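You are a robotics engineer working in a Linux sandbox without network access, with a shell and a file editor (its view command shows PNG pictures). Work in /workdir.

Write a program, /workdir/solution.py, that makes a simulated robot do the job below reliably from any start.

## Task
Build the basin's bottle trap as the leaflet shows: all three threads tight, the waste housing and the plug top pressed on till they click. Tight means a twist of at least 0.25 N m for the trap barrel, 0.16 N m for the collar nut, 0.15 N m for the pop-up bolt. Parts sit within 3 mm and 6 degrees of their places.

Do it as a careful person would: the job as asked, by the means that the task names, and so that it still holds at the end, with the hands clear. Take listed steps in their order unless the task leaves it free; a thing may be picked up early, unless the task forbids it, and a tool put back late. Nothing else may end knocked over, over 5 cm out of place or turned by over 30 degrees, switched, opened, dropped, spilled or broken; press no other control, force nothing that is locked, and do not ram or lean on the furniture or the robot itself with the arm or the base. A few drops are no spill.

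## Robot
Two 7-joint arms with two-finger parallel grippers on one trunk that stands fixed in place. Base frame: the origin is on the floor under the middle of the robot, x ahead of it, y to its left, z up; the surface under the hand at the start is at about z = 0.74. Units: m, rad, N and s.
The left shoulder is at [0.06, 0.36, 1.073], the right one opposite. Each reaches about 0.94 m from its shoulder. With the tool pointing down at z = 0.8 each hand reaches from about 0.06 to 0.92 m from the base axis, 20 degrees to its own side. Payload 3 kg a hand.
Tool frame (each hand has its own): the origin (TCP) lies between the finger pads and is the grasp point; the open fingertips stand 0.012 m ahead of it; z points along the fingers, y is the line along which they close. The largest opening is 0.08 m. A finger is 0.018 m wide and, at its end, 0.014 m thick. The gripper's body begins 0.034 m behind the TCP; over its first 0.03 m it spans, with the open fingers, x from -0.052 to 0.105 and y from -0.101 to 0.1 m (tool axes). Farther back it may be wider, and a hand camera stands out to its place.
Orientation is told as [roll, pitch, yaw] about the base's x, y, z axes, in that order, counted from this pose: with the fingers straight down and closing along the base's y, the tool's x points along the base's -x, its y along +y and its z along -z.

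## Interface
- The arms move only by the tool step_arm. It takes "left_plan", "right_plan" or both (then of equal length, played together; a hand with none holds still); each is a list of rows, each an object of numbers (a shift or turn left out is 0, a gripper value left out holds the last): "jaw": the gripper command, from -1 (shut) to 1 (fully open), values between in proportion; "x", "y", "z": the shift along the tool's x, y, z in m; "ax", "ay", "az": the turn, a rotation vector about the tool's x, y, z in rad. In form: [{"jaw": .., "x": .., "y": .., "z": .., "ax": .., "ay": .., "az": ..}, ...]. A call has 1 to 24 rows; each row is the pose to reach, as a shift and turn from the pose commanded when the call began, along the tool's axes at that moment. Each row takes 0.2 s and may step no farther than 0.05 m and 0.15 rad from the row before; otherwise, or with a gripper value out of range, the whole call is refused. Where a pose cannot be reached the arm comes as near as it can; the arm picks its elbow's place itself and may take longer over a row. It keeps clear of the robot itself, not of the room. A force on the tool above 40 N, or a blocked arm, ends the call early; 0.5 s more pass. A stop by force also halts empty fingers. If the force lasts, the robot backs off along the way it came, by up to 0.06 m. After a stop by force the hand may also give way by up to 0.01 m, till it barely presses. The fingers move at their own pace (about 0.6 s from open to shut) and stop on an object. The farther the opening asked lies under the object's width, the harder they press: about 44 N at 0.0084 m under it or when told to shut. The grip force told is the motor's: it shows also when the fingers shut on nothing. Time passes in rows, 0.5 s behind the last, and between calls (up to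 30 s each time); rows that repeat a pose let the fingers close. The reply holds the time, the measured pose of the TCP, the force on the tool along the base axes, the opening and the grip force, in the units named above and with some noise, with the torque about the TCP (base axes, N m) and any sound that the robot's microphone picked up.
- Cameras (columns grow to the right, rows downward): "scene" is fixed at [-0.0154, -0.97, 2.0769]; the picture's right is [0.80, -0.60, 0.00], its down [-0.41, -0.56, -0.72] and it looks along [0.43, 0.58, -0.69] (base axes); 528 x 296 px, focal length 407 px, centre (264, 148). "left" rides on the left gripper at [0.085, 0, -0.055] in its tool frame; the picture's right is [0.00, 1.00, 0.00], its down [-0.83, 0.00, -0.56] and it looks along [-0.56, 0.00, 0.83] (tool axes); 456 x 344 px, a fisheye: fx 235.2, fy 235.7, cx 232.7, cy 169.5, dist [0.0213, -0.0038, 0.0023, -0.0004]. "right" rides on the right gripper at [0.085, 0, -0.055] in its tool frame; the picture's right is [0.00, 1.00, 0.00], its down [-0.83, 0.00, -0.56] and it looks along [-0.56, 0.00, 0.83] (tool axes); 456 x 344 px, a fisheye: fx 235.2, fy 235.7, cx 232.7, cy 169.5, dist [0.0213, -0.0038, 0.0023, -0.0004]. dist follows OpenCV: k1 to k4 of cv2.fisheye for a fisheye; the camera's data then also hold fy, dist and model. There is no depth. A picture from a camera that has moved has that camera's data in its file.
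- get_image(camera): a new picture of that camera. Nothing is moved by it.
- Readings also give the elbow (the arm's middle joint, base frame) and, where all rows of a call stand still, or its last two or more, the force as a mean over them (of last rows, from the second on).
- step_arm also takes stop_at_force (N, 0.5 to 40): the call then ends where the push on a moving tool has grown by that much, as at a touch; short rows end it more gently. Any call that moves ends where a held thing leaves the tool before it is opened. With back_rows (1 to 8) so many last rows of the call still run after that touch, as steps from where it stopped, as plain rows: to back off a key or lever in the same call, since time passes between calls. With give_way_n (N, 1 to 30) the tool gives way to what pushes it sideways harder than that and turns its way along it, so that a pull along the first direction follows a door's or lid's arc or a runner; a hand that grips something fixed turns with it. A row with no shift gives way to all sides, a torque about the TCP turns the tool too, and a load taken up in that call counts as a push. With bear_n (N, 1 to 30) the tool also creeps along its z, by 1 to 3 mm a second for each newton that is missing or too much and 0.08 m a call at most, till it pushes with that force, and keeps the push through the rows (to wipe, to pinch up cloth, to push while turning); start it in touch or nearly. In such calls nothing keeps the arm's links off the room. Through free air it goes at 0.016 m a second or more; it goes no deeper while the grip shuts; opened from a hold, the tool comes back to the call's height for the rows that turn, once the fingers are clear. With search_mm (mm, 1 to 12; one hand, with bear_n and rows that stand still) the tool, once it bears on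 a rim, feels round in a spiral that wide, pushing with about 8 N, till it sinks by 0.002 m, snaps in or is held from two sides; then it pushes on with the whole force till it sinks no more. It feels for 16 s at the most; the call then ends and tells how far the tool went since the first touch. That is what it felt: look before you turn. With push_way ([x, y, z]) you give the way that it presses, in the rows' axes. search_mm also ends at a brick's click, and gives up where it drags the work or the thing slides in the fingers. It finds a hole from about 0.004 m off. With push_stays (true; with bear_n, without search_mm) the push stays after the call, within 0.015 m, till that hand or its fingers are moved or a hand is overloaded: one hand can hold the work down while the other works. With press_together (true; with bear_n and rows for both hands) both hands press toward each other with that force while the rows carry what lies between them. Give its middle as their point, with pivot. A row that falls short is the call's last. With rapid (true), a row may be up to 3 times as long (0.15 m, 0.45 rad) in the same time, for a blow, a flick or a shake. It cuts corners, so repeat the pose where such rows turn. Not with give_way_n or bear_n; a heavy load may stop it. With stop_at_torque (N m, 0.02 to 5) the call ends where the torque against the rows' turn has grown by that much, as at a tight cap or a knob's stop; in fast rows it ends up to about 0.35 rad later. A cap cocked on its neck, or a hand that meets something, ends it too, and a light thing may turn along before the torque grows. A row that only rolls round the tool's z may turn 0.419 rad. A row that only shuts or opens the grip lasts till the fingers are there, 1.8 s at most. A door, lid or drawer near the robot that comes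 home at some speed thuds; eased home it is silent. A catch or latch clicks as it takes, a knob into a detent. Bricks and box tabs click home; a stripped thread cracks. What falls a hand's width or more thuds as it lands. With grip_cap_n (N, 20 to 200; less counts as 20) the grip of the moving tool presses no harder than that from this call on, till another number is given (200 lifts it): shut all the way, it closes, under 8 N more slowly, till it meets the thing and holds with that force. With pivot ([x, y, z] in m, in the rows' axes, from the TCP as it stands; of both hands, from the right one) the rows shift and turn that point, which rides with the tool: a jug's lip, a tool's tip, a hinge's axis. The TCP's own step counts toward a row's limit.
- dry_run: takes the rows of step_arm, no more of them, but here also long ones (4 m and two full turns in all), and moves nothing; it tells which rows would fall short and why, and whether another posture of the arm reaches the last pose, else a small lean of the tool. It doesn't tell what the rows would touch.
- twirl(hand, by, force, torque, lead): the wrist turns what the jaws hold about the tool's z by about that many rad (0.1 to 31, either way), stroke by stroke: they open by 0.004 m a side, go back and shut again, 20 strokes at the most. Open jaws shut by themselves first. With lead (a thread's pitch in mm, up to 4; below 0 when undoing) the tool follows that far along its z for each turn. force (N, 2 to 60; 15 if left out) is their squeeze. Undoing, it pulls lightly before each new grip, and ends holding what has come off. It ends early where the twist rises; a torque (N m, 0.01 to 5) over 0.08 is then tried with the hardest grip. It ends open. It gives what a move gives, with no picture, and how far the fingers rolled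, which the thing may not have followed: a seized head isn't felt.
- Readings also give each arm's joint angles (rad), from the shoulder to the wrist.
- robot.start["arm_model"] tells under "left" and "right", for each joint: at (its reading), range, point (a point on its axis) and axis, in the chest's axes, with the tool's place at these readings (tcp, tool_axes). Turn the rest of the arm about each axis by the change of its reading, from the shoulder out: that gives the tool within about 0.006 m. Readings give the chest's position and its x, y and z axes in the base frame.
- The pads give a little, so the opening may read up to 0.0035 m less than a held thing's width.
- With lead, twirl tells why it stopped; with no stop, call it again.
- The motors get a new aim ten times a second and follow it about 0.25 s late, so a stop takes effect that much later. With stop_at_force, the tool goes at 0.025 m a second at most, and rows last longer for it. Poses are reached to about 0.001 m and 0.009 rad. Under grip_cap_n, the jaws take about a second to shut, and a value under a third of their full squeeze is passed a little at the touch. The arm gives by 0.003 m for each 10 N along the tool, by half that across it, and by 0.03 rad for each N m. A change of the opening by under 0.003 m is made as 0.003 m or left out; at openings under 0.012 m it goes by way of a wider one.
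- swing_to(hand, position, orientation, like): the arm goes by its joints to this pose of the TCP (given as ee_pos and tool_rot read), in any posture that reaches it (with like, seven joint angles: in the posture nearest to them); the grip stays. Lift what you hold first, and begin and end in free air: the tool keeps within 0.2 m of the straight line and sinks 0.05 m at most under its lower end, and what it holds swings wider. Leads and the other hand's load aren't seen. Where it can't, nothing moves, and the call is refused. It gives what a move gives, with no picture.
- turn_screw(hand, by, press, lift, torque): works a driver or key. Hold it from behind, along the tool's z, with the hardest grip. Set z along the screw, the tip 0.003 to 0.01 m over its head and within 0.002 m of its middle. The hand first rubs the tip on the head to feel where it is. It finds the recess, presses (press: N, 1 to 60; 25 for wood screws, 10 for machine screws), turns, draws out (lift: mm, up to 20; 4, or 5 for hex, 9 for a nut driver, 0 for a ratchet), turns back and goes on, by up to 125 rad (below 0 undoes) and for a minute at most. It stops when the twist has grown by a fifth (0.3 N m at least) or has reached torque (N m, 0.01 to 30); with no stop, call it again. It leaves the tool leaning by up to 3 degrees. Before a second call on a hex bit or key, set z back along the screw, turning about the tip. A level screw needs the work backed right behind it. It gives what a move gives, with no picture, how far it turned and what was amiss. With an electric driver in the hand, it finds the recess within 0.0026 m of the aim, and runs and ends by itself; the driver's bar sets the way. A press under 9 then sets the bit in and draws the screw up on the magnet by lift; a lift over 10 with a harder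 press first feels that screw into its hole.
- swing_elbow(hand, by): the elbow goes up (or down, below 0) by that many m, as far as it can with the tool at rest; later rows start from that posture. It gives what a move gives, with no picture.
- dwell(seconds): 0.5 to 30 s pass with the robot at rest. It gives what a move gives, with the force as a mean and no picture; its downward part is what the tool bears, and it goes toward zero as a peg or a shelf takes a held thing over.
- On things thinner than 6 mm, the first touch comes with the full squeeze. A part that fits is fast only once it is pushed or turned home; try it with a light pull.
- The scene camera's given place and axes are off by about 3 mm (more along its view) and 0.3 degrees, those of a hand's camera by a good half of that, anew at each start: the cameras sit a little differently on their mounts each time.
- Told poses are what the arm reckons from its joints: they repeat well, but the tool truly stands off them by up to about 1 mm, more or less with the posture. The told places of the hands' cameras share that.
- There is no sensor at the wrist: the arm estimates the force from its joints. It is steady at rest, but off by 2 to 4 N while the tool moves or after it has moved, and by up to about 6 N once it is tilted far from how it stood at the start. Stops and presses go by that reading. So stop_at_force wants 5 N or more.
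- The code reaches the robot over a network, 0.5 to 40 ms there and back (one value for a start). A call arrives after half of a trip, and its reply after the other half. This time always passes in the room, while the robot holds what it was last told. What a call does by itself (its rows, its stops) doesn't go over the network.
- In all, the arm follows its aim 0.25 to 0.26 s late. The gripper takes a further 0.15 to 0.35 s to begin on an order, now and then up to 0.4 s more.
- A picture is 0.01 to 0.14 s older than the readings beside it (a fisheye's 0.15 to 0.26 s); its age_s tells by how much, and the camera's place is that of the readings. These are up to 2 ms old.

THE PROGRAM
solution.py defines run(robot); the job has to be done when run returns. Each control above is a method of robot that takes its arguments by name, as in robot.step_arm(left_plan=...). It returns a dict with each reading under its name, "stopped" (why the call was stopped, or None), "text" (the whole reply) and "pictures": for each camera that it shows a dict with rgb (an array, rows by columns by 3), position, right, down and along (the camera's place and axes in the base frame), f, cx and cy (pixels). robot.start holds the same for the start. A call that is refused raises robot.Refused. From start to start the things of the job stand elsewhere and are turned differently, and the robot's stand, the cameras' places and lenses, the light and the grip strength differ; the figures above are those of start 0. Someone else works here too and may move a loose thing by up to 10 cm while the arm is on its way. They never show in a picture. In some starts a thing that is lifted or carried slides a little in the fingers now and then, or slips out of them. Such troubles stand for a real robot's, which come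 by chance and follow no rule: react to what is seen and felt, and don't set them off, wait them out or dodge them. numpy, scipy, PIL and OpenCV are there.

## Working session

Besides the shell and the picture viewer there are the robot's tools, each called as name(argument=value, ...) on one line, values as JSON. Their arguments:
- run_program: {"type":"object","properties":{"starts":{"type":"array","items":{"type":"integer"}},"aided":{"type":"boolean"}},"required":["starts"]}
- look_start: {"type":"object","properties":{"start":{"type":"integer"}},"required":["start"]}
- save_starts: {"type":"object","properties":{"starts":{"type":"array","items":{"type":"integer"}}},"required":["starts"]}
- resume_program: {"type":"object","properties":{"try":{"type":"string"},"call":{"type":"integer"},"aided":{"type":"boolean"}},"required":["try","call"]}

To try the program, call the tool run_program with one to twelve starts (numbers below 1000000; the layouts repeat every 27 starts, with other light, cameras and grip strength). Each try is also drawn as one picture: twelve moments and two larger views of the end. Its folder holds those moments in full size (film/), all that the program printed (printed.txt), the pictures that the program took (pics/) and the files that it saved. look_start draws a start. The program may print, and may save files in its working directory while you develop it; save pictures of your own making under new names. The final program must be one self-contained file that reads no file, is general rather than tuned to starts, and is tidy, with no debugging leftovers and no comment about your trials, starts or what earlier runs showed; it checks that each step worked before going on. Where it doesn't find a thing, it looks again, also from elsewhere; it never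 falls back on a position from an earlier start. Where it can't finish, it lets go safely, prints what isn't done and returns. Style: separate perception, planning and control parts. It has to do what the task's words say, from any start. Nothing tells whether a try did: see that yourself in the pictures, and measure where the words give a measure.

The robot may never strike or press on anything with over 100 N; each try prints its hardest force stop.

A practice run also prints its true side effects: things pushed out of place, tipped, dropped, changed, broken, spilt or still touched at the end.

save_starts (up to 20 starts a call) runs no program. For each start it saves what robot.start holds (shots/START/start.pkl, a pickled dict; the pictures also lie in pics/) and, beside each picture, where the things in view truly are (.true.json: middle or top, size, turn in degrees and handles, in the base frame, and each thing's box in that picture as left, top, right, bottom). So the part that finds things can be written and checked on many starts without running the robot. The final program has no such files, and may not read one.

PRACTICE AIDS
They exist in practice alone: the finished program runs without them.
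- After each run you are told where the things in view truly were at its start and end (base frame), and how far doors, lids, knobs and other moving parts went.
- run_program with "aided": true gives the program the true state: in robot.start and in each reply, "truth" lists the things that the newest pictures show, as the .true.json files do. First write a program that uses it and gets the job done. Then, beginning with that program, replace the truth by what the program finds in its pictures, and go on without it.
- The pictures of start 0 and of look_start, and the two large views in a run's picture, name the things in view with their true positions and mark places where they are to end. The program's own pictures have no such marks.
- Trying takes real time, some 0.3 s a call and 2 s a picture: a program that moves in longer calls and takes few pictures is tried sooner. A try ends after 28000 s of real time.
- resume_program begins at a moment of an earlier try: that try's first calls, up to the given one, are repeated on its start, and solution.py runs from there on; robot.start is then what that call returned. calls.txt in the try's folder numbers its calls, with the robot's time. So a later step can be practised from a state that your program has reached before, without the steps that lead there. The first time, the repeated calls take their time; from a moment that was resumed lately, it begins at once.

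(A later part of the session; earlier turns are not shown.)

run_program(starts=[0,1,2,3,4,5,6,8,10,11,15,19], aided=true)

```text
start 0: the program ran to its end; ended at 1350 s after 964 calls; force stops 0; side effects: bt clicker is still touched; picture: runs/036_start0/film.png
truly, at the start (base frame, m): hair sieve middle [0.623, 0.103, 0.777], turned -169.0 degrees; base seal middle [0.672, 0.205, 0.759], turned -90.0 degrees; dip tube middle [0.842, 0.393, 0.797], turned -134.0 degrees; tube washer middle [0.708, 0.365, 0.751], turned 75.0 degrees; waste gasket middle [0.672, -0.155, 0.76], turned -90.0 degrees; strainer flange middle [0.652, -0.299, 0.757], turned 88.0 degrees; trap barrel middle [0.788, 0.154, 0.772], turned 26.0 degrees; collar nut middle [0.64, -0.006, 0.758], turned -40.0 degrees; waste housing middle [0.824, -0.115, 0.769], turned -34.0 degrees; pop-up bolt middle [0.84, -0.322, 0.751], turned 157.0 degrees; plug top middle [0.733, -0.058, 0.758], turned -174.0 degrees; trap base middle [0.74, 0.07, 0.776], turned -90.0 degrees; grey draining board middle [0.74, 0.07, 0.755], turned -90.0 degrees; bottle trap leaflet middle [1.007, -0.049, 0.873], turned -93.0 degrees
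truly, at the end (base frame, m): base seal middle [0.741, 0.07, 0.792], turned 59.0 degrees; dip tube middle [0.74, 0.07, 0.859], turned -149.0 degrees; waste gasket middle [0.546, -0.449, 0.988], turned 86.0 degrees; strainer flange middle [0.547, -0.45, 0.993], turned -134.0 degrees; trap barrel middle [0.738, 0.053, 0.831], turned -100.0 degrees; collar nut middle [0.741, 0.07, 0.867], turned -60.0 degrees; waste housing middle [0.57, -0.45, 0.991], turned 151.0 degrees; pop-up bolt middle [0.535, -0.45, 0.996], turned 97.0 degrees; plug top middle [0.733, -0.058, 0.758], turned -174.0 degrees
[103] While fitting the seal: stopped in row 11 (left hand): the held thing left the tool; the commanded pose is now the measured one
[340] The barrel is tight with a twist of 0.36 N m
[584] The nut is tight with a twist of 0.35 N m
[704] While fitting the flange: stopped in row 4 (right hand): the held thing left the tool; the commanded pose is now the measured one
[848] While fitting the bolt: the part does not go down to its place
[944] While fitting the bolt: the part does not go down to its place
[946] While fitting the bolt: the bolt cannot be put there as it is held
[948] While fitting the bolt: the bolt cannot be put there as it is held
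[950] While fitting the bolt: the bolt cannot be put there as it is held
[952] While fitting the bolt: the bolt cannot be put there as it is held
[954] While fitting the bolt: the bolt cannot be put there as it is held
[956] While fitting the bolt: the bolt cannot be put there as it is held
[956] Stopping: gave up fitting the bolt
[958] While clearing the hands: the bolt cannot be put there as it is held
[964] Not done: bolt, plug

start 1: the program ran to its end; ended at 483 s after 424 calls; force stops 0; side effects: none; picture: runs/036_start1/film.png
truly, at the start (base frame, m): hair sieve middle [0.774, 0.078, 0.777], turned 88.0 degrees; base seal middle [0.672, 0.105, 0.759], turned -90.0 degrees; dip tube middle [0.688, 0.297, 0.797], turned -105.0 degrees; tube washer middle [0.848, 0.179, 0.751], turned -153.0 degrees; waste gasket middle [0.672, -0.255, 0.76], turned -90.0 degrees; strainer flange middle [0.769, -0.223, 0.757], turned -112.0 degrees; trap barrel middle [0.752, 0.177, 0.772], turned -91.0 degrees; collar nut middle [0.812, -0.118, 0.758], turned 125.0 degrees; waste housing middle [0.618, 0.001, 0.769], turned -108.0 degrees; pop-up bolt middle [0.734, -0.12, 0.759], turned 15.0 degrees; plug top middle [0.804, -0.411, 0.755], turned 15.0 degrees; trap base middle [0.74, -0.03, 0.776], turned -90.0 degrees; grey draining board middle [0.74, -0.03, 0.755], turned -90.0 degrees
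truly, at the end (base frame, m): hair sieve middle [0.739, -0.03, 0.781], turned 57.0 degrees; base seal middle [0.672, 0.105, 0.759], turned -90.0 degrees; dip tube middle [0.688, 0.297, 0.797], turned -105.0 degrees; tube washer middle [0.848, 0.179, 0.751], turned -153.0 degrees; waste gasket middle [0.672, -0.255, 0.76], turned -90.0 degrees; strainer flange middle [0.769, -0.223, 0.757], turned -112.0 degrees; trap barrel middle [0.752, 0.177, 0.772], turned -91.0 degrees; collar nut middle [0.812, -0.118, 0.758], turned 124.0 degrees; waste housing middle [0.618, 0.001, 0.769], turned -109.0 degrees; pop-up bolt middle [0.739, -0.119, 0.759], turned 14.0 degrees; plug top middle [0.804, -0.411, 0.755], turned 15.0 degrees
[90] While fitting the sieve: the sieve does not sit right on the trap
[151] While fitting the sieve: the sieve is not to be seen
[196] While fitting the sieve: the sieve is not to be seen
[241] While fitting the sieve: the sieve is not to be seen
[286] While fitting the sieve: the sieve is not to be seen
[330] While fitting the sieve: the sieve is not to be seen
[376] While fitting the sieve: the sieve is not to be seen
[420] While fitting the sieve: the sieve is not to be seen
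[420] Stopping: gave up fitting the sieve
[424] Not done: sieve, seal, barrel, tube, washer, nut, housing, gasket, flange, bolt, plug

start 2: the program ran to its end; ended at 1135 s after 761 calls; force stops 0; side effects: none; picture: runs/036_start2/film.png
truly, at the start (base frame, m): hair sieve middle [0.666, -0.069, 0.777], turned 59.0 degrees; base seal middle [0.672, 0.105, 0.759], turned -90.0 degrees; dip tube middle [0.797, 0.175, 0.797], turned 73.0 degrees; tube washer middle [0.817, -0.04, 0.751], turned 170.0 degrees; waste gasket middle [0.672, -0.255, 0.76], turned -90.0 degrees; strainer flange middle [0.771, -0.279, 0.757], turned 0.0 degrees; trap barrel middle [0.608, 0.266, 0.768], turned -28.0 degrees; collar nut middle [0.604, -0.402, 0.755], turned -91.0 degrees; waste housing middle [0.811, 0.096, 0.769], turned 107.0 degrees; pop-up bolt middle [0.723, -0.374, 0.759], turned 70.0 degrees; plug top middle [0.849, -0.385, 0.758], turned -70.0 degrees; trap base middle [0.74, -0.03, 0.776], turned -90.0 degrees; grey draining board middle [0.74, -0.03, 0.755], turned -90.0 degrees
truly, at the end (base frame, m): base seal middle [0.74, -0.03, 0.792], turned 15.0 degrees; dip tube middle [0.74, -0.03, 0.859], turned -89.0 degrees; waste gasket middle [0.672, -0.255, 0.76], turned -90.0 degrees; strainer flange middle [0.771, -0.279, 0.757], turned 0.0 degrees; trap barrel middle [0.733, -0.014, 0.831], turned 114.0 degrees; collar nut middle [0.74, -0.03, 0.867], turned 93.0 degrees; waste housing middle [0.74, -0.03, 0.913], turned 107.0 degrees; pop-up bolt middle [0.725, -0.369, 0.759], turned 73.0 degrees; plug top middle [0.849, -0.385, 0.758], turned -70.0 degrees
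[66] While moving the washer aside: the right hand has shut to 0.0000 m, not to 0.0048 m
[143] While fitting the sieve: the sieve does not sit right on the trap
[153] While fitting the seal: no hand has room there
[372] The barrel is tight with a twist of 0.57 N m
[453] While fitting the washer: the washer does not sit right on the trap
[650] The nut is tight with a twist of 0.38 N m
[712] While fitting the gasket: no hand has room there
[721] While fitting the gasket: no hand has room there
[727] While fitting the gasket: no hand has room there
[733] While fitting the gasket: no hand has room there
[739] While fitting the gasket: no hand has room there
[745] While fitting the gasket: no hand has room there
[751] While fitting the gasket: no hand has room there
[757] While fitting the gasket: no hand has room there
[757] Stopping: gave up fitting the gasket
[761] Not done: gasket, flange, bolt, plug

start 3: the program ran to its end; ended at 503 s after 463 calls; force stops 0; side effects: none; picture: runs/036_start3/film.png
truly, at the start (base frame, m): hair sieve middle [0.63, 0.068, 0.777], turned 12.0 degrees; base seal middle [0.672, 0.205, 0.759], turned -90.0 degrees; dip tube middle [0.837, 0.353, 0.797], turned -118.0 degrees; tube washer middle [0.712, 0.263, 0.751], turned -17.0 degrees; waste gasket middle [0.672, -0.155, 0.76], turned -90.0 degrees; strainer flange middle [0.754, -0.098, 0.757], turned 95.0 degrees; trap barrel middle [0.818, 0.174, 0.772], turned -21.0 degrees; collar nut middle [0.814, -0.185, 0.758], turned -60.0 degrees; waste housing middle [0.819, 0.081, 0.769], turned -92.0 degrees; pop-up bolt middle [0.623, -0.294, 0.759], turned 65.0 degrees; plug top middle [0.79, -0.272, 0.758], turned 103.0 degrees
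truly, at the end (base frame, m): hair sieve middle [0.74, 0.07, 0.781], turned 12.0 degrees; base seal middle [0.672, 0.205, 0.759], turned -90.0 degrees; dip tube middle [0.837, 0.353, 0.797], turned -118.0 degrees; tube washer middle [0.712, 0.263, 0.751], turned -17.0 degrees; waste gasket middle [0.672, -0.155, 0.76], turned -90.0 degrees; strainer flange middle [0.754, -0.098, 0.757], turned 95.0 degrees; trap barrel middle [0.818, 0.174, 0.772], turned -21.0 degrees; collar nut middle [0.814, -0.185, 0.758], turned -60.0 degrees; waste housing middle [0.741, 0.339, 0.769], turned -96.0 degrees; pop-up bolt middle [0.623, -0.294, 0.759], turned 65.0 degrees; plug top middle [0.79, -0.272, 0.758], turned 103.0 degrees
[130] While fitting the sieve: the sieve does not sit right on the trap
[190] While fitting the sieve: the sieve is not to be seen
[235] While fitting the sieve: the sieve is not to be seen
[279] While fitting the sieve: the sieve is not to be seen
[324] While fitting the sieve: the sieve is not to be seen
[369] While fitting the sieve: the sieve is not to be seen
[414] While fitting the sieve: the sieve is not to be seen
[458] While fitting the sieve: the sieve is not to be seen
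[458] Stopping: gave up fitting the sieve
[463] Not done: sieve, seal, barrel, tube, washer, nut, housing, gasket, flange, bolt, plug

start 4: the program ran to its end; ended at 2153 s after 1530 calls; force stops 0; side effects: none; picture: runs/036_start4/film.png
truly, at the start (base frame, m): hair sieve middle [0.729, 0.323, 0.777], turned -135.0 degrees; base seal middle [0.672, 0.105, 0.759], turned -90.0 degrees; dip tube middle [0.726, 0.04, 0.797], turned -122.0 degrees; tube washer middle [0.864, 0.28, 0.751], turned 57.0 degrees; waste gasket middle [0.672, -0.255, 0.76], turned -90.0 degrees; strainer flange middle [0.794, -0.293, 0.757], turned 2.0 degrees; trap barrel middle [0.758, 0.205, 0.772], turned 98.0 degrees; collar nut middle [0.725, -0.156, 0.758], turned 46.0 degrees; waste housing middle [0.802, 0.053, 0.769], turned 167.0 degrees; pop-up bolt middle [0.889, -0.323, 0.751], turned -120.0 degrees; plug top middle [0.749, -0.388, 0.758], turned -79.0 degrees; trap base middle [0.74, -0.03, 0.776], turned -90.0 degrees; grey draining board middle [0.74, -0.03, 0.755], turned -90.0 degrees
truly, at the end (base frame, m): base seal middle [0.74, -0.03, 0.792], turned 135.0 degrees; dip tube middle [0.74, -0.03, 0.859], turned 81.0 degrees; waste gasket middle [0.74, -0.03, 0.933], turned -103.0 degrees; strainer flange middle [0.74, -0.03, 0.931], turned -12.0 degrees; trap barrel middle [0.73, -0.043, 0.831], turned -128.0 degrees; collar nut middle [0.74, -0.03, 0.867], turned -65.0 degrees; waste housing middle [0.74, -0.03, 0.913], turned 131.0 degrees; pop-up bolt middle [0.74, -0.03, 0.941], turned -66.0 degrees; plug top middle [0.74, -0.03, 0.971], turned -50.0 degrees
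[154] While fitting the barrel: stopped in row 6 (left hand): the held thing left the tool; the commanded pose is now the measured one
[197] While fitting the barrel: the barrel rests otherwise than was thought
[344] The barrel is tight with a twist of 0.43 N m
[624] The nut is tight with a twist of 0.34 N m
[728] While fitting the flange: the flange is not where it was
[752] While fitting the flange: stopped in row 4 (right hand): the held thing left the tool; the commanded pose is now the measured one
[842] While fitting the flange: the part does not go down to its place
[934] While fitting the flange: the part does not go down to its place
[1027] While fitting the flange: the part does not go down to its place
[1121] While fitting the flange: the part does not go down to its place
[1213] While fitting the flange: the part does not go down to its place
[1465] The bolt is tight with a twist of 0.34 N m
[1530] The trap is built

start 5: the program ran to its end; ended at 1706 s after 1132 calls; force stops 0; side effects: bt gasket on the floor; picture: runs/036_start5/film.png
truly, at the start (base frame, m): hair sieve middle [0.83, -0.01, 0.777], turned -53.0 degrees; base seal middle [0.672, 0.105, 0.759], turned -90.0 degrees; dip tube middle [0.76, 0.171, 0.797], turned -178.0 degrees; tube washer middle [0.843, 0.23, 0.751], turned 159.0 degrees; waste gasket middle [0.672, -0.255, 0.76], turned -90.0 degrees; strainer flange middle [0.804, -0.334, 0.757], turned -164.0 degrees; trap barrel middle [0.634, 0.254, 0.772], turned 113.0 degrees; collar nut middle [0.672, -0.165, 0.758], turned -90.0 degrees; waste housing middle [0.792, -0.13, 0.769], turned 118.0 degrees; pop-up bolt middle [0.738, -0.258, 0.759], turned 30.0 degrees; plug top middle [0.633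, -0.082, 0.758], turned 86.0 degrees; trap base middle [0.74, -0.03, 0.776], turned -90.0 degrees; grey draining board middle [0.74, -0.03, 0.755], turned -90.0 degrees
truly, at the end (base frame, m): base seal middle [0.741, -0.03, 0.792], turned 69.0 degrees; dip tube middle [0.741, -0.029, 0.859], turned 42.0 degrees; strainer flange middle [0.74, -0.029, 0.929], turned 131.0 degrees; trap barrel middle [0.733, -0.045, 0.831], turned -116.0 degrees; collar nut middle [0.741, -0.03, 0.867], turned 150.0 degrees; waste housing middle [0.741, -0.029, 0.913], turned 94.0 degrees; pop-up bolt middle [0.741, -0.029, 0.939], turned -76.0 degrees; plug top middle [0.741, -0.029, 0.969], turned 86.0 degrees
[284] The barrel is tight with a twist of 0.42 N m
[322] While fitting the washer: no hand has room there
[340] While fitting the washer: the left hand has shut to 0.0000 m, not to 0.0048 m
[524] The nut is tight with a twist of 0.30 N m
[586] While fitting the gasket: no hand has room there
[592] While fitting the gasket: no hand has room there
[598] While fitting the gasket: no hand has room there
[604] While fitting the gasket: no hand has room there
[655] While fitting the flange: stopped in row 6 (right hand): the held thing left the tool; the commanded pose is now the measured one
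[747] While fitting the flange: the part does not go down to its place
[837] While fitting the bolt: the bolt does not sit right on the trap
[1068] The bolt is tight with a twist of 0.26 N m
[1132] The trap is built

start 6: the program ran to its end; ended at 1493 s after 1011 calls; force stops 0; side effects: none; picture: runs/036_start6/film.png
truly, at the start (base frame, m): hair sieve middle [0.867, 0.201, 0.777], turned 169.0 degrees; base seal middle [0.672, 0.105, 0.759], turned -90.0 degrees; dip tube middle [0.719, 0.224, 0.797], turned -17.0 degrees; tube washer middle [0.613, -0.002, 0.751], turned 123.0 degrees; waste gasket middle [0.672, -0.255, 0.76], turned -90.0 degrees; strainer flange middle [0.802, -0.255, 0.757], turned -90.0 degrees; trap barrel middle [0.648, 0.322, 0.772], turned -1.0 degrees; collar nut middle [0.695, -0.163, 0.758], turned -132.0 degrees; waste housing middle [0.615, -0.082, 0.769], turned 79.0 degrees; pop-up bolt middle [0.817, -0.422, 0.751], turned -153.0 degrees; plug top middle [0.772, -0.409, 0.756], turned -102.0 degrees; trap base middle [0.74, -0.03, 0.776], turned -90.0 degrees; grey draining board middle [0.74, -0.03, 0.755], turned -90.0 degrees
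truly, at the end (base frame, m): base seal middle [0.74, -0.029, 0.792], turned -75.0 degrees; dip tube middle [0.74, -0.029, 0.859], turned 39.0 degrees; waste gasket middle [0.74, -0.029, 0.933], turned -116.0 degrees; strainer flange middle [0.74, -0.029, 0.931], turned -116.0 degrees; trap barrel middle [0.734, -0.014, 0.831], turned 113.0 degrees; collar nut middle [0.74, -0.029, 0.867], turned -10.0 degrees; waste housing middle [0.74, -0.029, 0.913], turned 54.0 degrees; pop-up bolt middle [0.74, -0.029, 0.941], turned -159.0 degrees; plug top middle [0.74, -0.029, 0.971], turned -118.0 degrees
[256] The barrel is tight with a twist of 0.47 N m
[497] The nut is tight with a twist of 0.32 N m
[635] While fitting the bolt: the bolt rests otherwise than was thought
[655] While fitting the bolt: the bolt rests otherwise than was thought
[683] While fitting the bolt: something is in the fingers' way
[714] While fitting the bolt: something is in the fingers' way
[745] While fitting the bolt: something is in the fingers' way
[909] The bolt is tight with a twist of 0.32 N m
[920] While fitting the plug: no hand has room there
[926] While fitting the plug: the plug is not where it was
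[1011] The trap is built

start 8: the program ran to its end; ended at 986 s after 659 calls; force stops 0; side effects: none; picture: runs/036_start8/film.png
truly, at the start (base frame, m): hair sieve middle [0.738, 0.355, 0.774], turned -29.0 degrees; base seal middle [0.672, 0.105, 0.759], turned -90.0 degrees; dip tube middle [0.841, 0.181, 0.797], turned 174.0 degrees; tube washer middle [0.872, 0.235, 0.75], turned 95.0 degrees; waste gasket middle [0.672, -0.255, 0.76], turned -90.0 degrees; strainer flange middle [0.628, -0.379, 0.757], turned -4.0 degrees; trap barrel middle [0.724, 0.199, 0.772], turned 176.0 degrees; collar nut middle [0.735, -0.177, 0.758], turned 104.0 degrees; waste housing middle [0.821, -0.082, 0.769], turned 72.0 degrees; pop-up bolt middle [0.74, -0.09, 0.759], turned -37.0 degrees; plug top middle [0.656, -0.078, 0.758], turned -24.0 degrees; trap base middle [0.74, -0.03, 0.776], turned -90.0 degrees; grey draining board middle [0.74, -0.03, 0.755], turned -90.0 degrees
truly, at the end (base frame, m): base seal middle [0.741, -0.03, 0.792], turned 70.0 degrees; dip tube middle [0.741, -0.029, 0.859], turned 66.0 degrees; waste gasket middle [0.672, -0.255, 0.76], turned -90.0 degrees; strainer flange middle [0.628, -0.379, 0.757], turned -4.0 degrees; trap barrel middle [0.738, -0.047, 0.831], turned -100.0 degrees; collar nut middle [0.741, -0.03, 0.867], turned 0.0 degrees; waste housing middle [0.741, -0.029, 0.913], turned 71.0 degrees; pop-up bolt middle [0.65, -0.167, 0.78], turned 63.0 degrees; plug top middle [0.663, -0.163, 0.758], turned -22.0 degrees
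[309] The barrel is tight with a twist of 0.59 N m
[372] While fitting the washer: the washer cannot be put there as it is held
[373] While fitting the washer: the washer cannot be put there as it is held
[374] While fitting the washer: the washer cannot be put there as it is held
[375] While fitting the washer: the washer cannot be put there as it is held
[376] While fitting the washer: the washer cannot be put there as it is held
[377] While fitting the washer: the washer cannot be put there as it is held
[551] The nut is tight with a twist of 0.39 N m
[613] While fitting the gasket: no hand has room there
[619] While fitting the gasket: no hand has room there
[625] While fitting the gasket: no hand has room there
[631] While fitting the gasket: no hand has room there
[637] While fitting the gasket: no hand has room there
[643] While fitting the gasket: no hand has room there
[649] While fitting the gasket: no hand has room there
[655] While fitting the gasket: no hand has room there
[655] Stopping: gave up fitting the gasket
[659] Not done: gasket, flange, bolt, plug

start 10: the program ran to its end; ended at 2997 s after 2094 calls; force stops 0; side effects: none; picture: runs/036_start10/film.png
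truly, at the start (base frame, m): hair sieve middle [0.636, 0.022, 0.777], turned -179.0 degrees; base seal middle [0.672, 0.105, 0.759], turned -90.0 degrees; dip tube middle [0.806, 0.067, 0.797], turned -89.0 degrees; tube washer middle [0.837, 0.336, 0.751], turned -126.0 degrees; waste gasket middle [0.672, -0.255, 0.76], turned -90.0 degrees; strainer flange middle [0.823, -0.225, 0.757], turned -114.0 degrees; trap barrel middle [0.838, 0.203, 0.772], turned -170.0 degrees; collar nut middle [0.602, -0.144, 0.756], turned -90.0 degrees; waste housing middle [0.746, -0.139, 0.769], turned -73.0 degrees; pop-up bolt middle [0.721, -0.392, 0.759], turned 69.0 degrees; plug top middle [0.829, -0.412, 0.755], turned -179.0 degrees; trap base middle [0.74, -0.03, 0.776], turned -90.0 degrees
truly, at the end (base frame, m): base seal middle [0.741, -0.03, 0.792], turned -57.0 degrees; dip tube middle [0.742, -0.03, 0.859], turned -2.0 degrees; waste gasket middle [0.77, -0.241, 0.751], turned -91.0 degrees; strainer flange middle [0.742, -0.03, 0.929], turned -134.0 degrees; trap barrel middle [0.734, -0.014, 0.831], turned 116.0 degrees; collar nut middle [0.741, -0.03, 0.867], turned 27.0 degrees; waste housing middle [0.742, -0.03, 0.913], turned -84.0 degrees; pop-up bolt middle [0.742, -0.03, 0.939], turned 146.0 degrees; plug top middle [0.742, -0.03, 0.969], turned -147.0 degrees
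[370] While fitting the barrel: the barrel took a twist of only 0.27 N m
[542] While fitting the barrel: the barrel took a twist of only 0.26 N m
[716] While fitting the barrel: the barrel took a twist of only 0.26 N m
[806] The barrel is tight with a twist of 0.42 N m
[875] While fitting the washer: stopped in row 9 (left hand): the held thing left the tool; the commanded pose is now the measured one
[893] While fitting the washer: no hand has room there
[1095] The nut is tight with a twist of 0.30 N m
[1110] While fitting the nut: the nut does not sit right on the trap
[1142] While fitting the nut: stopped in row 6 (right hand): the held thing left the tool; the commanded pose is now the measured one
[1186] While fitting the nut: stopped in row 6 (right hand): the held thing left the tool; the commanded pose is now the measured one
[1236] While fitting the nut: the right hand has shut to 0.0000 m, not to 0.0500 m
[1277] While fitting the nut: the left hand has shut to 0.0000 m, not to 0.0320 m
[1320] While fitting the nut: stopped in row 4 (right hand): the held thing left the tool; the commanded pose is now the measured one
[1412] The nut is tight with a twist of 0.54 N m
[1586] While fitting the flange: the part does not go down to its place
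[1612] While fitting the flange: stopped in row 5 (right hand): the held thing left the tool; the commanded pose is now the measured one
[1684] While fitting the bolt: stopped in row 4 (right hand): the held thing left the tool; the commanded pose is now the measured one
[1971] While fitting the bolt: the bolt took a twist of only 0.08 N m
[2025] The bolt is tight with a twist of 0.28 N m
[2094] The trap is built

start 11: the program ran to its end; ended at 1116 s after 775 calls; force stops 0; side effects: none; picture: runs/036_start11/film.png
truly, at the start (base frame, m): hair sieve middle [0.747, 0.27, 0.777], turned 23.0 degrees; base seal middle [0.672, 0.105, 0.759], turned -90.0 degrees; dip tube middle [0.765, 0.402, 0.756], turned 179.0 degrees; tube washer middle [0.766, 0.171, 0.751], turned 87.0 degrees; waste gasket middle [0.672, -0.255, 0.76], turned -90.0 degrees; strainer flange middle [0.779, -0.261, 0.757], turned 62.0 degrees; trap barrel middle [0.877, 0.276, 0.77], turned 36.0 degrees; collar nut middle [0.641, -0.009, 0.758], turned 72.0 degrees; waste housing middle [0.751, -0.163, 0.769], turned -109.0 degrees; pop-up bolt middle [0.678, -0.149, 0.759], turned 106.0 degrees; plug top middle [0.815, -0.36, 0.758], turned -166.0 degrees; trap base middle [0.74, -0.03, 0.776], turned -90.0 degrees; grey draining board middle [0.74, -0.03, 0.755], turned -90.0 degrees
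truly, at the end (base frame, m): base seal middle [0.74, -0.03, 0.792], turned -169.0 degrees; dip tube middle [0.765, 0.402, 0.756], turned 179.0 degrees; tube washer middle [0.766, 0.171, 0.751], turned 87.0 degrees; waste gasket middle [0.672, -0.255, 0.76], turned -90.0 degrees; strainer flange middle [0.779, -0.261, 0.757], turned 61.0 degrees; trap barrel middle [0.74, -0.047, 0.831], turned -88.0 degrees; collar nut middle [0.641, -0.009, 0.758], turned 72.0 degrees; waste housing middle [0.751, -0.163, 0.769], turned -109.0 degrees; pop-up bolt middle [0.678, -0.148, 0.759], turned 106.0 degrees; plug top middle [0.815, -0.36, 0.758], turned -166.0 degrees
[381] While fitting the barrel: the barrel took a twist of only 0.26 N m
[555] While fitting the barrel: the barrel took a twist of only -0.12 N m
[607] The barrel is tight with a twist of 0.65 N m
[625] While fitting the tube: no hand has room there
[638] While fitting the tube: no hand has room there
[651] While fitting the tube: no hand has room there
[668] While fitting the tube: the tube is not where it was
[695] While fitting the tube: the tube is not where it was
[717] While fitting the tube: the tube is not where it was
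[739] While fitting the tube: the tube is not where it was
[771] While fitting the tube: no hand has room there
[771] Stopping: gave up fitting the tube
[775] Not done: tube, washer, nut, housing, gasket, flange, bolt, plug

start 15: the program ran to its end; ended at 1925 s after 1216 calls; force stops 0; side effects: none; picture: runs/036_start15/film.png
truly, at the start (base frame, m): hair sieve middle [0.691, 0.213, 0.777], turned -33.0 degrees; base seal middle [0.722, 0.105, 0.759], turned -90.0 degrees; dip tube middle [0.838, 0.041, 0.797], turned -164.0 degrees; tube washer middle [0.881, 0.222, 0.751], turned -136.0 degrees; waste gasket middle [0.722, -0.255, 0.76], turned -90.0 degrees; strainer flange middle [0.692, 0.004, 0.757], turned -118.0 degrees; trap barrel middle [0.778, 0.259, 0.772], turned 80.0 degrees; collar nut middle [0.775, -0.343, 0.758], turned 89.0 degrees; waste housing middle [0.819, -0.135, 0.769], turned 123.0 degrees; pop-up bolt middle [0.685, -0.091, 0.759], turned 30.0 degrees; plug top middle [0.858, -0.388, 0.758], turned 122.0 degrees; trap base middle [0.79, -0.03, 0.776], turned -90.0 degrees; grey draining board middle [0.79, -0.03, 0.755], turned -90.0 degrees
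truly, at the end (base frame, m): base seal middle [0.791, -0.03, 0.792], turned 6.0 degrees; dip tube middle [0.792, -0.03, 0.859], turned -8.0 degrees; waste gasket middle [0.792, -0.03, 0.933], turned -136.0 degrees; strainer flange middle [0.792, -0.03, 0.931], turned -35.0 degrees; trap barrel middle [0.787, -0.013, 0.831], turned 105.0 degrees; collar nut middle [0.791, -0.03, 0.867], turned 37.0 degrees; waste housing middle [0.792, -0.03, 0.913], turned 178.0 degrees; pop-up bolt middle [0.792, -0.03, 0.941], turned 28.0 degrees; plug top middle [0.792, -0.03, 0.971], turned 139.0 degrees
[68] While moving the tube aside: stopped in row 5 (left hand): the held thing left the tool; the commanded pose is now the measured one
[182] While fitting the barrel: stopped in row 6 (left hand): the held thing left the tool; the commanded pose is now the measured one
[424] The barrel is tight with a twist of 0.46 N m
[682] The nut is tight with a twist of 0.33 N m
[766] While fitting the gasket: stopped in row 18 (right hand): the held thing left the tool; the commanded pose is now the measured one
solution.py:768: RuntimeWarning: invalid value encountered in log
  light = np.log(cv2.remap(view.light, view.project(points).astype(np.float32), None, cv2.INTER_CUBIC) + 20)
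[1149] The bolt is tight with a twist of 0.31 N m
[1216] The trap is built

start 19: the program ran to its end; ended at 465 s after 424 calls; force stops 0; side effects: none; picture: runs/036_start19/film.png
truly, at the start (base frame, m): hair sieve middle [0.675, -0.004, 0.777], turned -121.0 degrees; base seal middle [0.722, 0.205, 0.759], turned -90.0 degrees; dip tube middle [0.905, 0.265, 0.797], turned -159.0 degrees; tube washer middle [0.862, 0.42, 0.751], turned 21.0 degrees; waste gasket middle [0.722, -0.155, 0.76], turned -90.0 degrees; strainer flange middle [0.794, -0.136, 0.757], turned 2.0 degrees; trap barrel middle [0.717, 0.31, 0.772], turned -173.0 degrees; collar nut middle [0.752, -0.017, 0.758], turned 148.0 degrees; waste housing middle [0.67, 0.096, 0.769], turned 105.0 degrees; pop-up bolt middle [0.86, -0.155, 0.759], turned 58.0 degrees; plug top middle [0.851, -0.294, 0.758], turned -123.0 degrees; trap base middle [0.79, 0.07, 0.776], turned -90.0 degrees; grey draining board middle [0.79, 0.07, 0.755], turned -90.0 degrees
truly, at the end (base frame, m): hair sieve middle [0.789, 0.07, 0.781], turned -121.0 degrees; base seal middle [0.722, 0.205, 0.759], turned -90.0 degrees; dip tube middle [0.905, 0.265, 0.797], turned -159.0 degrees; tube washer middle [0.862, 0.42, 0.751], turned 21.0 degrees; waste gasket middle [0.722, -0.155, 0.76], turned -90.0 degrees; strainer flange middle [0.794, -0.136, 0.757], turned 2.0 degrees; trap barrel middle [0.717, 0.31, 0.772], turned -173.0 degrees; collar nut middle [0.752, -0.017, 0.758], turned 148.0 degrees; waste housing middle [0.67, 0.096, 0.769], turned 105.0 degrees; pop-up bolt middle [0.858, -0.15, 0.759], turned 108.0 degrees; plug top middle [0.851, -0.294, 0.758], turned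 -123.0 degrees
[90] While fitting the sieve: the sieve does not sit right on the trap
[151] While fitting the sieve: the sieve is not to be seen
[196] While fitting the sieve: the sieve is not to be seen
[241] While fitting the sieve: the sieve is not to be seen
[286] While fitting the sieve: the sieve is not to be seen
[330] While fitting the sieve: the sieve is not to be seen
[376] While fitting the sieve: the sieve is not to be seen
[420] While fitting the sieve: the sieve is not to be seen
[420] Stopping: gave up fitting the sieve
[424] Not done: sieve, seal, barrel, tube, washer, nut, housing, gasket, flange, bolt, plug
```

```bash
cd /workdir && wc -l src/*.py && ls runs | tail -20 && cat lg.sh && cat devtail.py
```

```text
   253 src/10_geometry.py
   171 src/20_shapes.py
   470 src/30_perception.py
   548 src/40_planning.py
   340 src/50_control.py
   550 src/60_job.py
  2332 total
032_start7
033_start1
033_start5
033_start7
034_start1
034_start5
034_start7
035_start7
036_start0
036_start1
036_start10
036_start11
036_start15
036_start19
036_start2
036_start3
036_start4
036_start5
036_start6
036_start8
#!/bin/bash
# lg.sh run from to [width]
awk -v a=$2 -v b=$3 '$1>=a && $1<=b || $1!~/^[0-9]+$/' /workdir/runs/$1*/log.txt | sed -E 's/ +/ /g; s/\(v[0-9 v]+\)//; s/ \. / /' | cut -c1-${4:-190}


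# ---- dev ----
import pickle, traceback, functools
_S=dict(n=0,saved=[],depth=0,rig=None,truth={},t0=time.time()); _F=open('log.txt','w')
_TN={'hair sieve':'sieve','base seal':'seal','dip tube':'tube','tube washer':'washer','waste gasket':'gasket','strainer flange':'flange','trap barrel':'barrel','collar nut':'nut','waste housing':'housing','pop-up bolt':'bolt','plug top':'plug','trap base':'base'}
def _f(x):
    if isinstance(x,Pose): return f'<{x.t[0]*1000:.1f} {x.t[1]*1000:.1f} {x.t[2]*1000:.1f} t{np.degrees(x.tilt):.1f} x{np.degrees(azimuth(x.R[:,0])):.0f}>'
    if isinstance(x,(float,np.floating)): return f'{x:.4g}'
    if isinstance(x,np.ndarray): return str(np.round(x,4).tolist())
    if isinstance(x,Carry): return f'Carry({x.cost:.1f} {x.hand} {_f(x.grasp)})'
    if isinstance(x,Grasp): return f'G{_f(x.tool)}w{x.width}'
    if isinstance(x,(tuple,list)): return '('+' '.join(map(_f,x))+')' if len(x)<7 else f'[{len(x)}]'
    if isinstance(x,View): return f'v{x.k}'
    if isinstance(x,(str,int,bool,np.bool_)) or x is None: return str(x)
    return '.'
def _log(*a):
    r=_S['rig']; _F.write(f"{_S['n']:4d} {r.readings['time_s'] if r else 0:6.0f} "+' '*_S['depth']+' '.join(map(_f,a))+'\n'); _F.flush()
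_print=print
def print(*a): _log('PRINT',*a); _print(f"[{_S['n']}]",*[str(x)[:170] for x in a])
def _tr(n):
    t=_S['truth'].get(n)
    return f"TRUTH {t['centre']} t{t['tilt']} y{t['yaw']}" if t else ''
def _trace(owner,name,after=None,enter=True):
    f=owner[name] if isinstance(owner,dict) else getattr(owner,name)
    def g(*a,**k):
        args=a if isinstance(owner,dict) else a[1:]
        if enter: _log(name,*args)
        _S['depth']+=1; t=time.process_time()
        try: r=f(*a,**k)
        finally: _S['depth']-=1
        t=time.process_time()-t
        if not enter: _log(name,*args,'->',r,after(a,r) if after else '',f'cpu{t:.0f}' if t>2 else '')
        return r
    owner.__setitem__(name,g) if isinstance(owner,dict) else setattr(owner,name,g)
_call=Rig.call
def _c(self,control,**k):
    _S['n']+=1; _S['rig']=self; r=_call(self,control,**k)
    if r.get('stopped') and 'as was asked' not in r['stopped']: _log('STOPPED',r['stopped'])
    for l in r['text'].split('\n'):
        if 'heard' in l or 'fall short' in l: _log('TEXT',l[:220])
    return r
Rig.call=_c
_look=Rig.look
def _l(self,hand):
    v=_look(self,hand); v.k=len(_S['saved']); R=self.readings
    _S['truth']={_TN[t['name']]:t for t in R.get('truth') or [] if t['name'] in _TN}
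    _S['saved'].append(dict(name=str(_S['n']),cam=hand,pic=R['pictures'][hand],truth=R.get('truth'),read={k:x for k,x in R.items() if k.startswith(hand)},
        things={k:(p.t,p.R) for k,p in _S['job'].world.things.items()},built=list(_S['job'].world.built),mounts={h:(m.t,m.R) for h,m in self.mounts.items()}))
    return v
Rig.look=_l
def _mid(a,r):
    if r[1] is None: return ''
    off=SHAPES[a[0]].middle+(0.0175*X if a[0]=='barrel' else 0); return f'mid{_f(r[1](off))} '+_tr(a[0])
def _held(a,r):
    off=SHAPES[a[0]].middle+(0.0175*X if a[0]=='barrel' else 0); d=a[1].gap(r[1]); return f'd{_f(r[1].t-a[1].t)} a{d[1]:.3f} mid{_f((a[2].tool@r[1])(off))} '+_tr(a[0])
G=globals()
for n in('refit','fit_on_trap','search'): _trace(G,n,_mid,False)
_trace(G,'fit_held',_held,False); _trace(G,'thread_ripple',None,False)
_trace(Rig,'feel',lambda a,r:f'at{_f(a[0].pose(a[1]))} F{_f(a[0].force(a[1]))}',False)
_trace(Rig,'grip',lambda a,r:f"w{a[0].width(a[1])} f{a[0].readings[a[1]+'_finger_force']}",False)
_trace(Rig,'push',lambda a,r:f'z{a[0].pose(a[1]).t[2]:.4f} F{_f(a[0].force(a[1]))}',False)
_trace(Rig,'moment',lambda a,r:f"top{a[0].readings[other(a[1])+'_wrist_torque'][2]:.2f} yaw{azimuth(a[0].pose(a[1]).R[:,1]):.3f}",False); _trace(Rig,'swing')
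for n in('to_trap','to_free_spot','outlet_turn'): _trace(Planner,n,None,False)
for n in('travel','_leave','take','let_go','lower','press','wind','twist'): _trace(Hands,n)
for n in('survey','find','inspect','look_at'): _trace(Scout,n)
for n in('recover','move_aside','set_down','put_on','press_on','turn_part','tighten','hold_trap','release_trap'): _trace(Job,n)
_trace(Scout,'aim_at',lambda a,r:_f(a[0].world.things[a[1]])+_tr(a[1]),False)
_install=Job.install
def _i(self,name):
    _log('=====',name,f"real{time.time()-_S['t0']:.0f} cpu{time.process_time():.0f}"); _dump(self); return _install(self,name)
_tighten=Job.tighten
def _t(self,name): _dump(self); return _tighten(self,name)
Job.tighten=_t
def _dump(self):
    w=self.world; P=lambda p:(p.t,p.R)
    pickle.dump(dict(things={k:P(p) for k,p in w.things.items()},board=P(w.board),built=w.built,mounts={h:P(m) for h,m in self.rig.mounts.items()},done=self.done,fastened=self.fastened,at_work=self.hands.at_work,inspected=self.scout.inspected,start=_S['start'],n=_S['n'],readings={k:x for k,x in self.rig.readings.items() if k not in('pictures','truth')}),open(f"state{_S['n']}.pkl",'wb'))
Job.install=_i
def run(robot):
    st=pickle.load(open(RESUME,'rb')) if RESUME else None
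    if st:
        for k,x in {**st['readings'],**st['start']}.items(): robot.start.setdefault(k,x)
    _S['start']={k:robot.start[k] for k in('arm_model','chest position','chest axes')}
    job=_S['job']=Job(robot); _S['rig']=job.rig
    try:
        try:
            if st:
                w=job.world; w.board=Pose(*st['board']); w.things.update({k:Pose(*p) for k,p in st['things'].items()}); w.built+=st['built']; job.done+=st['done']; job.fastened|=st.get('fastened',set())
                job.rig.mounts.update({h:Pose(*p) for h,p in st['mounts'].items()}); job.hands.at_work.update(st['at_work']); job.scout.inspected|=st['inspected']; _S['n']=st['n']
                for name in STEPS:
                    if name not in job.done: job.attempt(lambda:job.install(name),f'fitting the {name}'); job.done.append(name)
            else: job.build()
        except Setback as s: print(f'Stopping: {s}')
        job.finish()
    except Exception: _print(traceback.format_exc()[-900:]); _log(traceback.format_exc())
    finally: pickle.dump(_S['saved'],open('saved.pkl','wb'))
```

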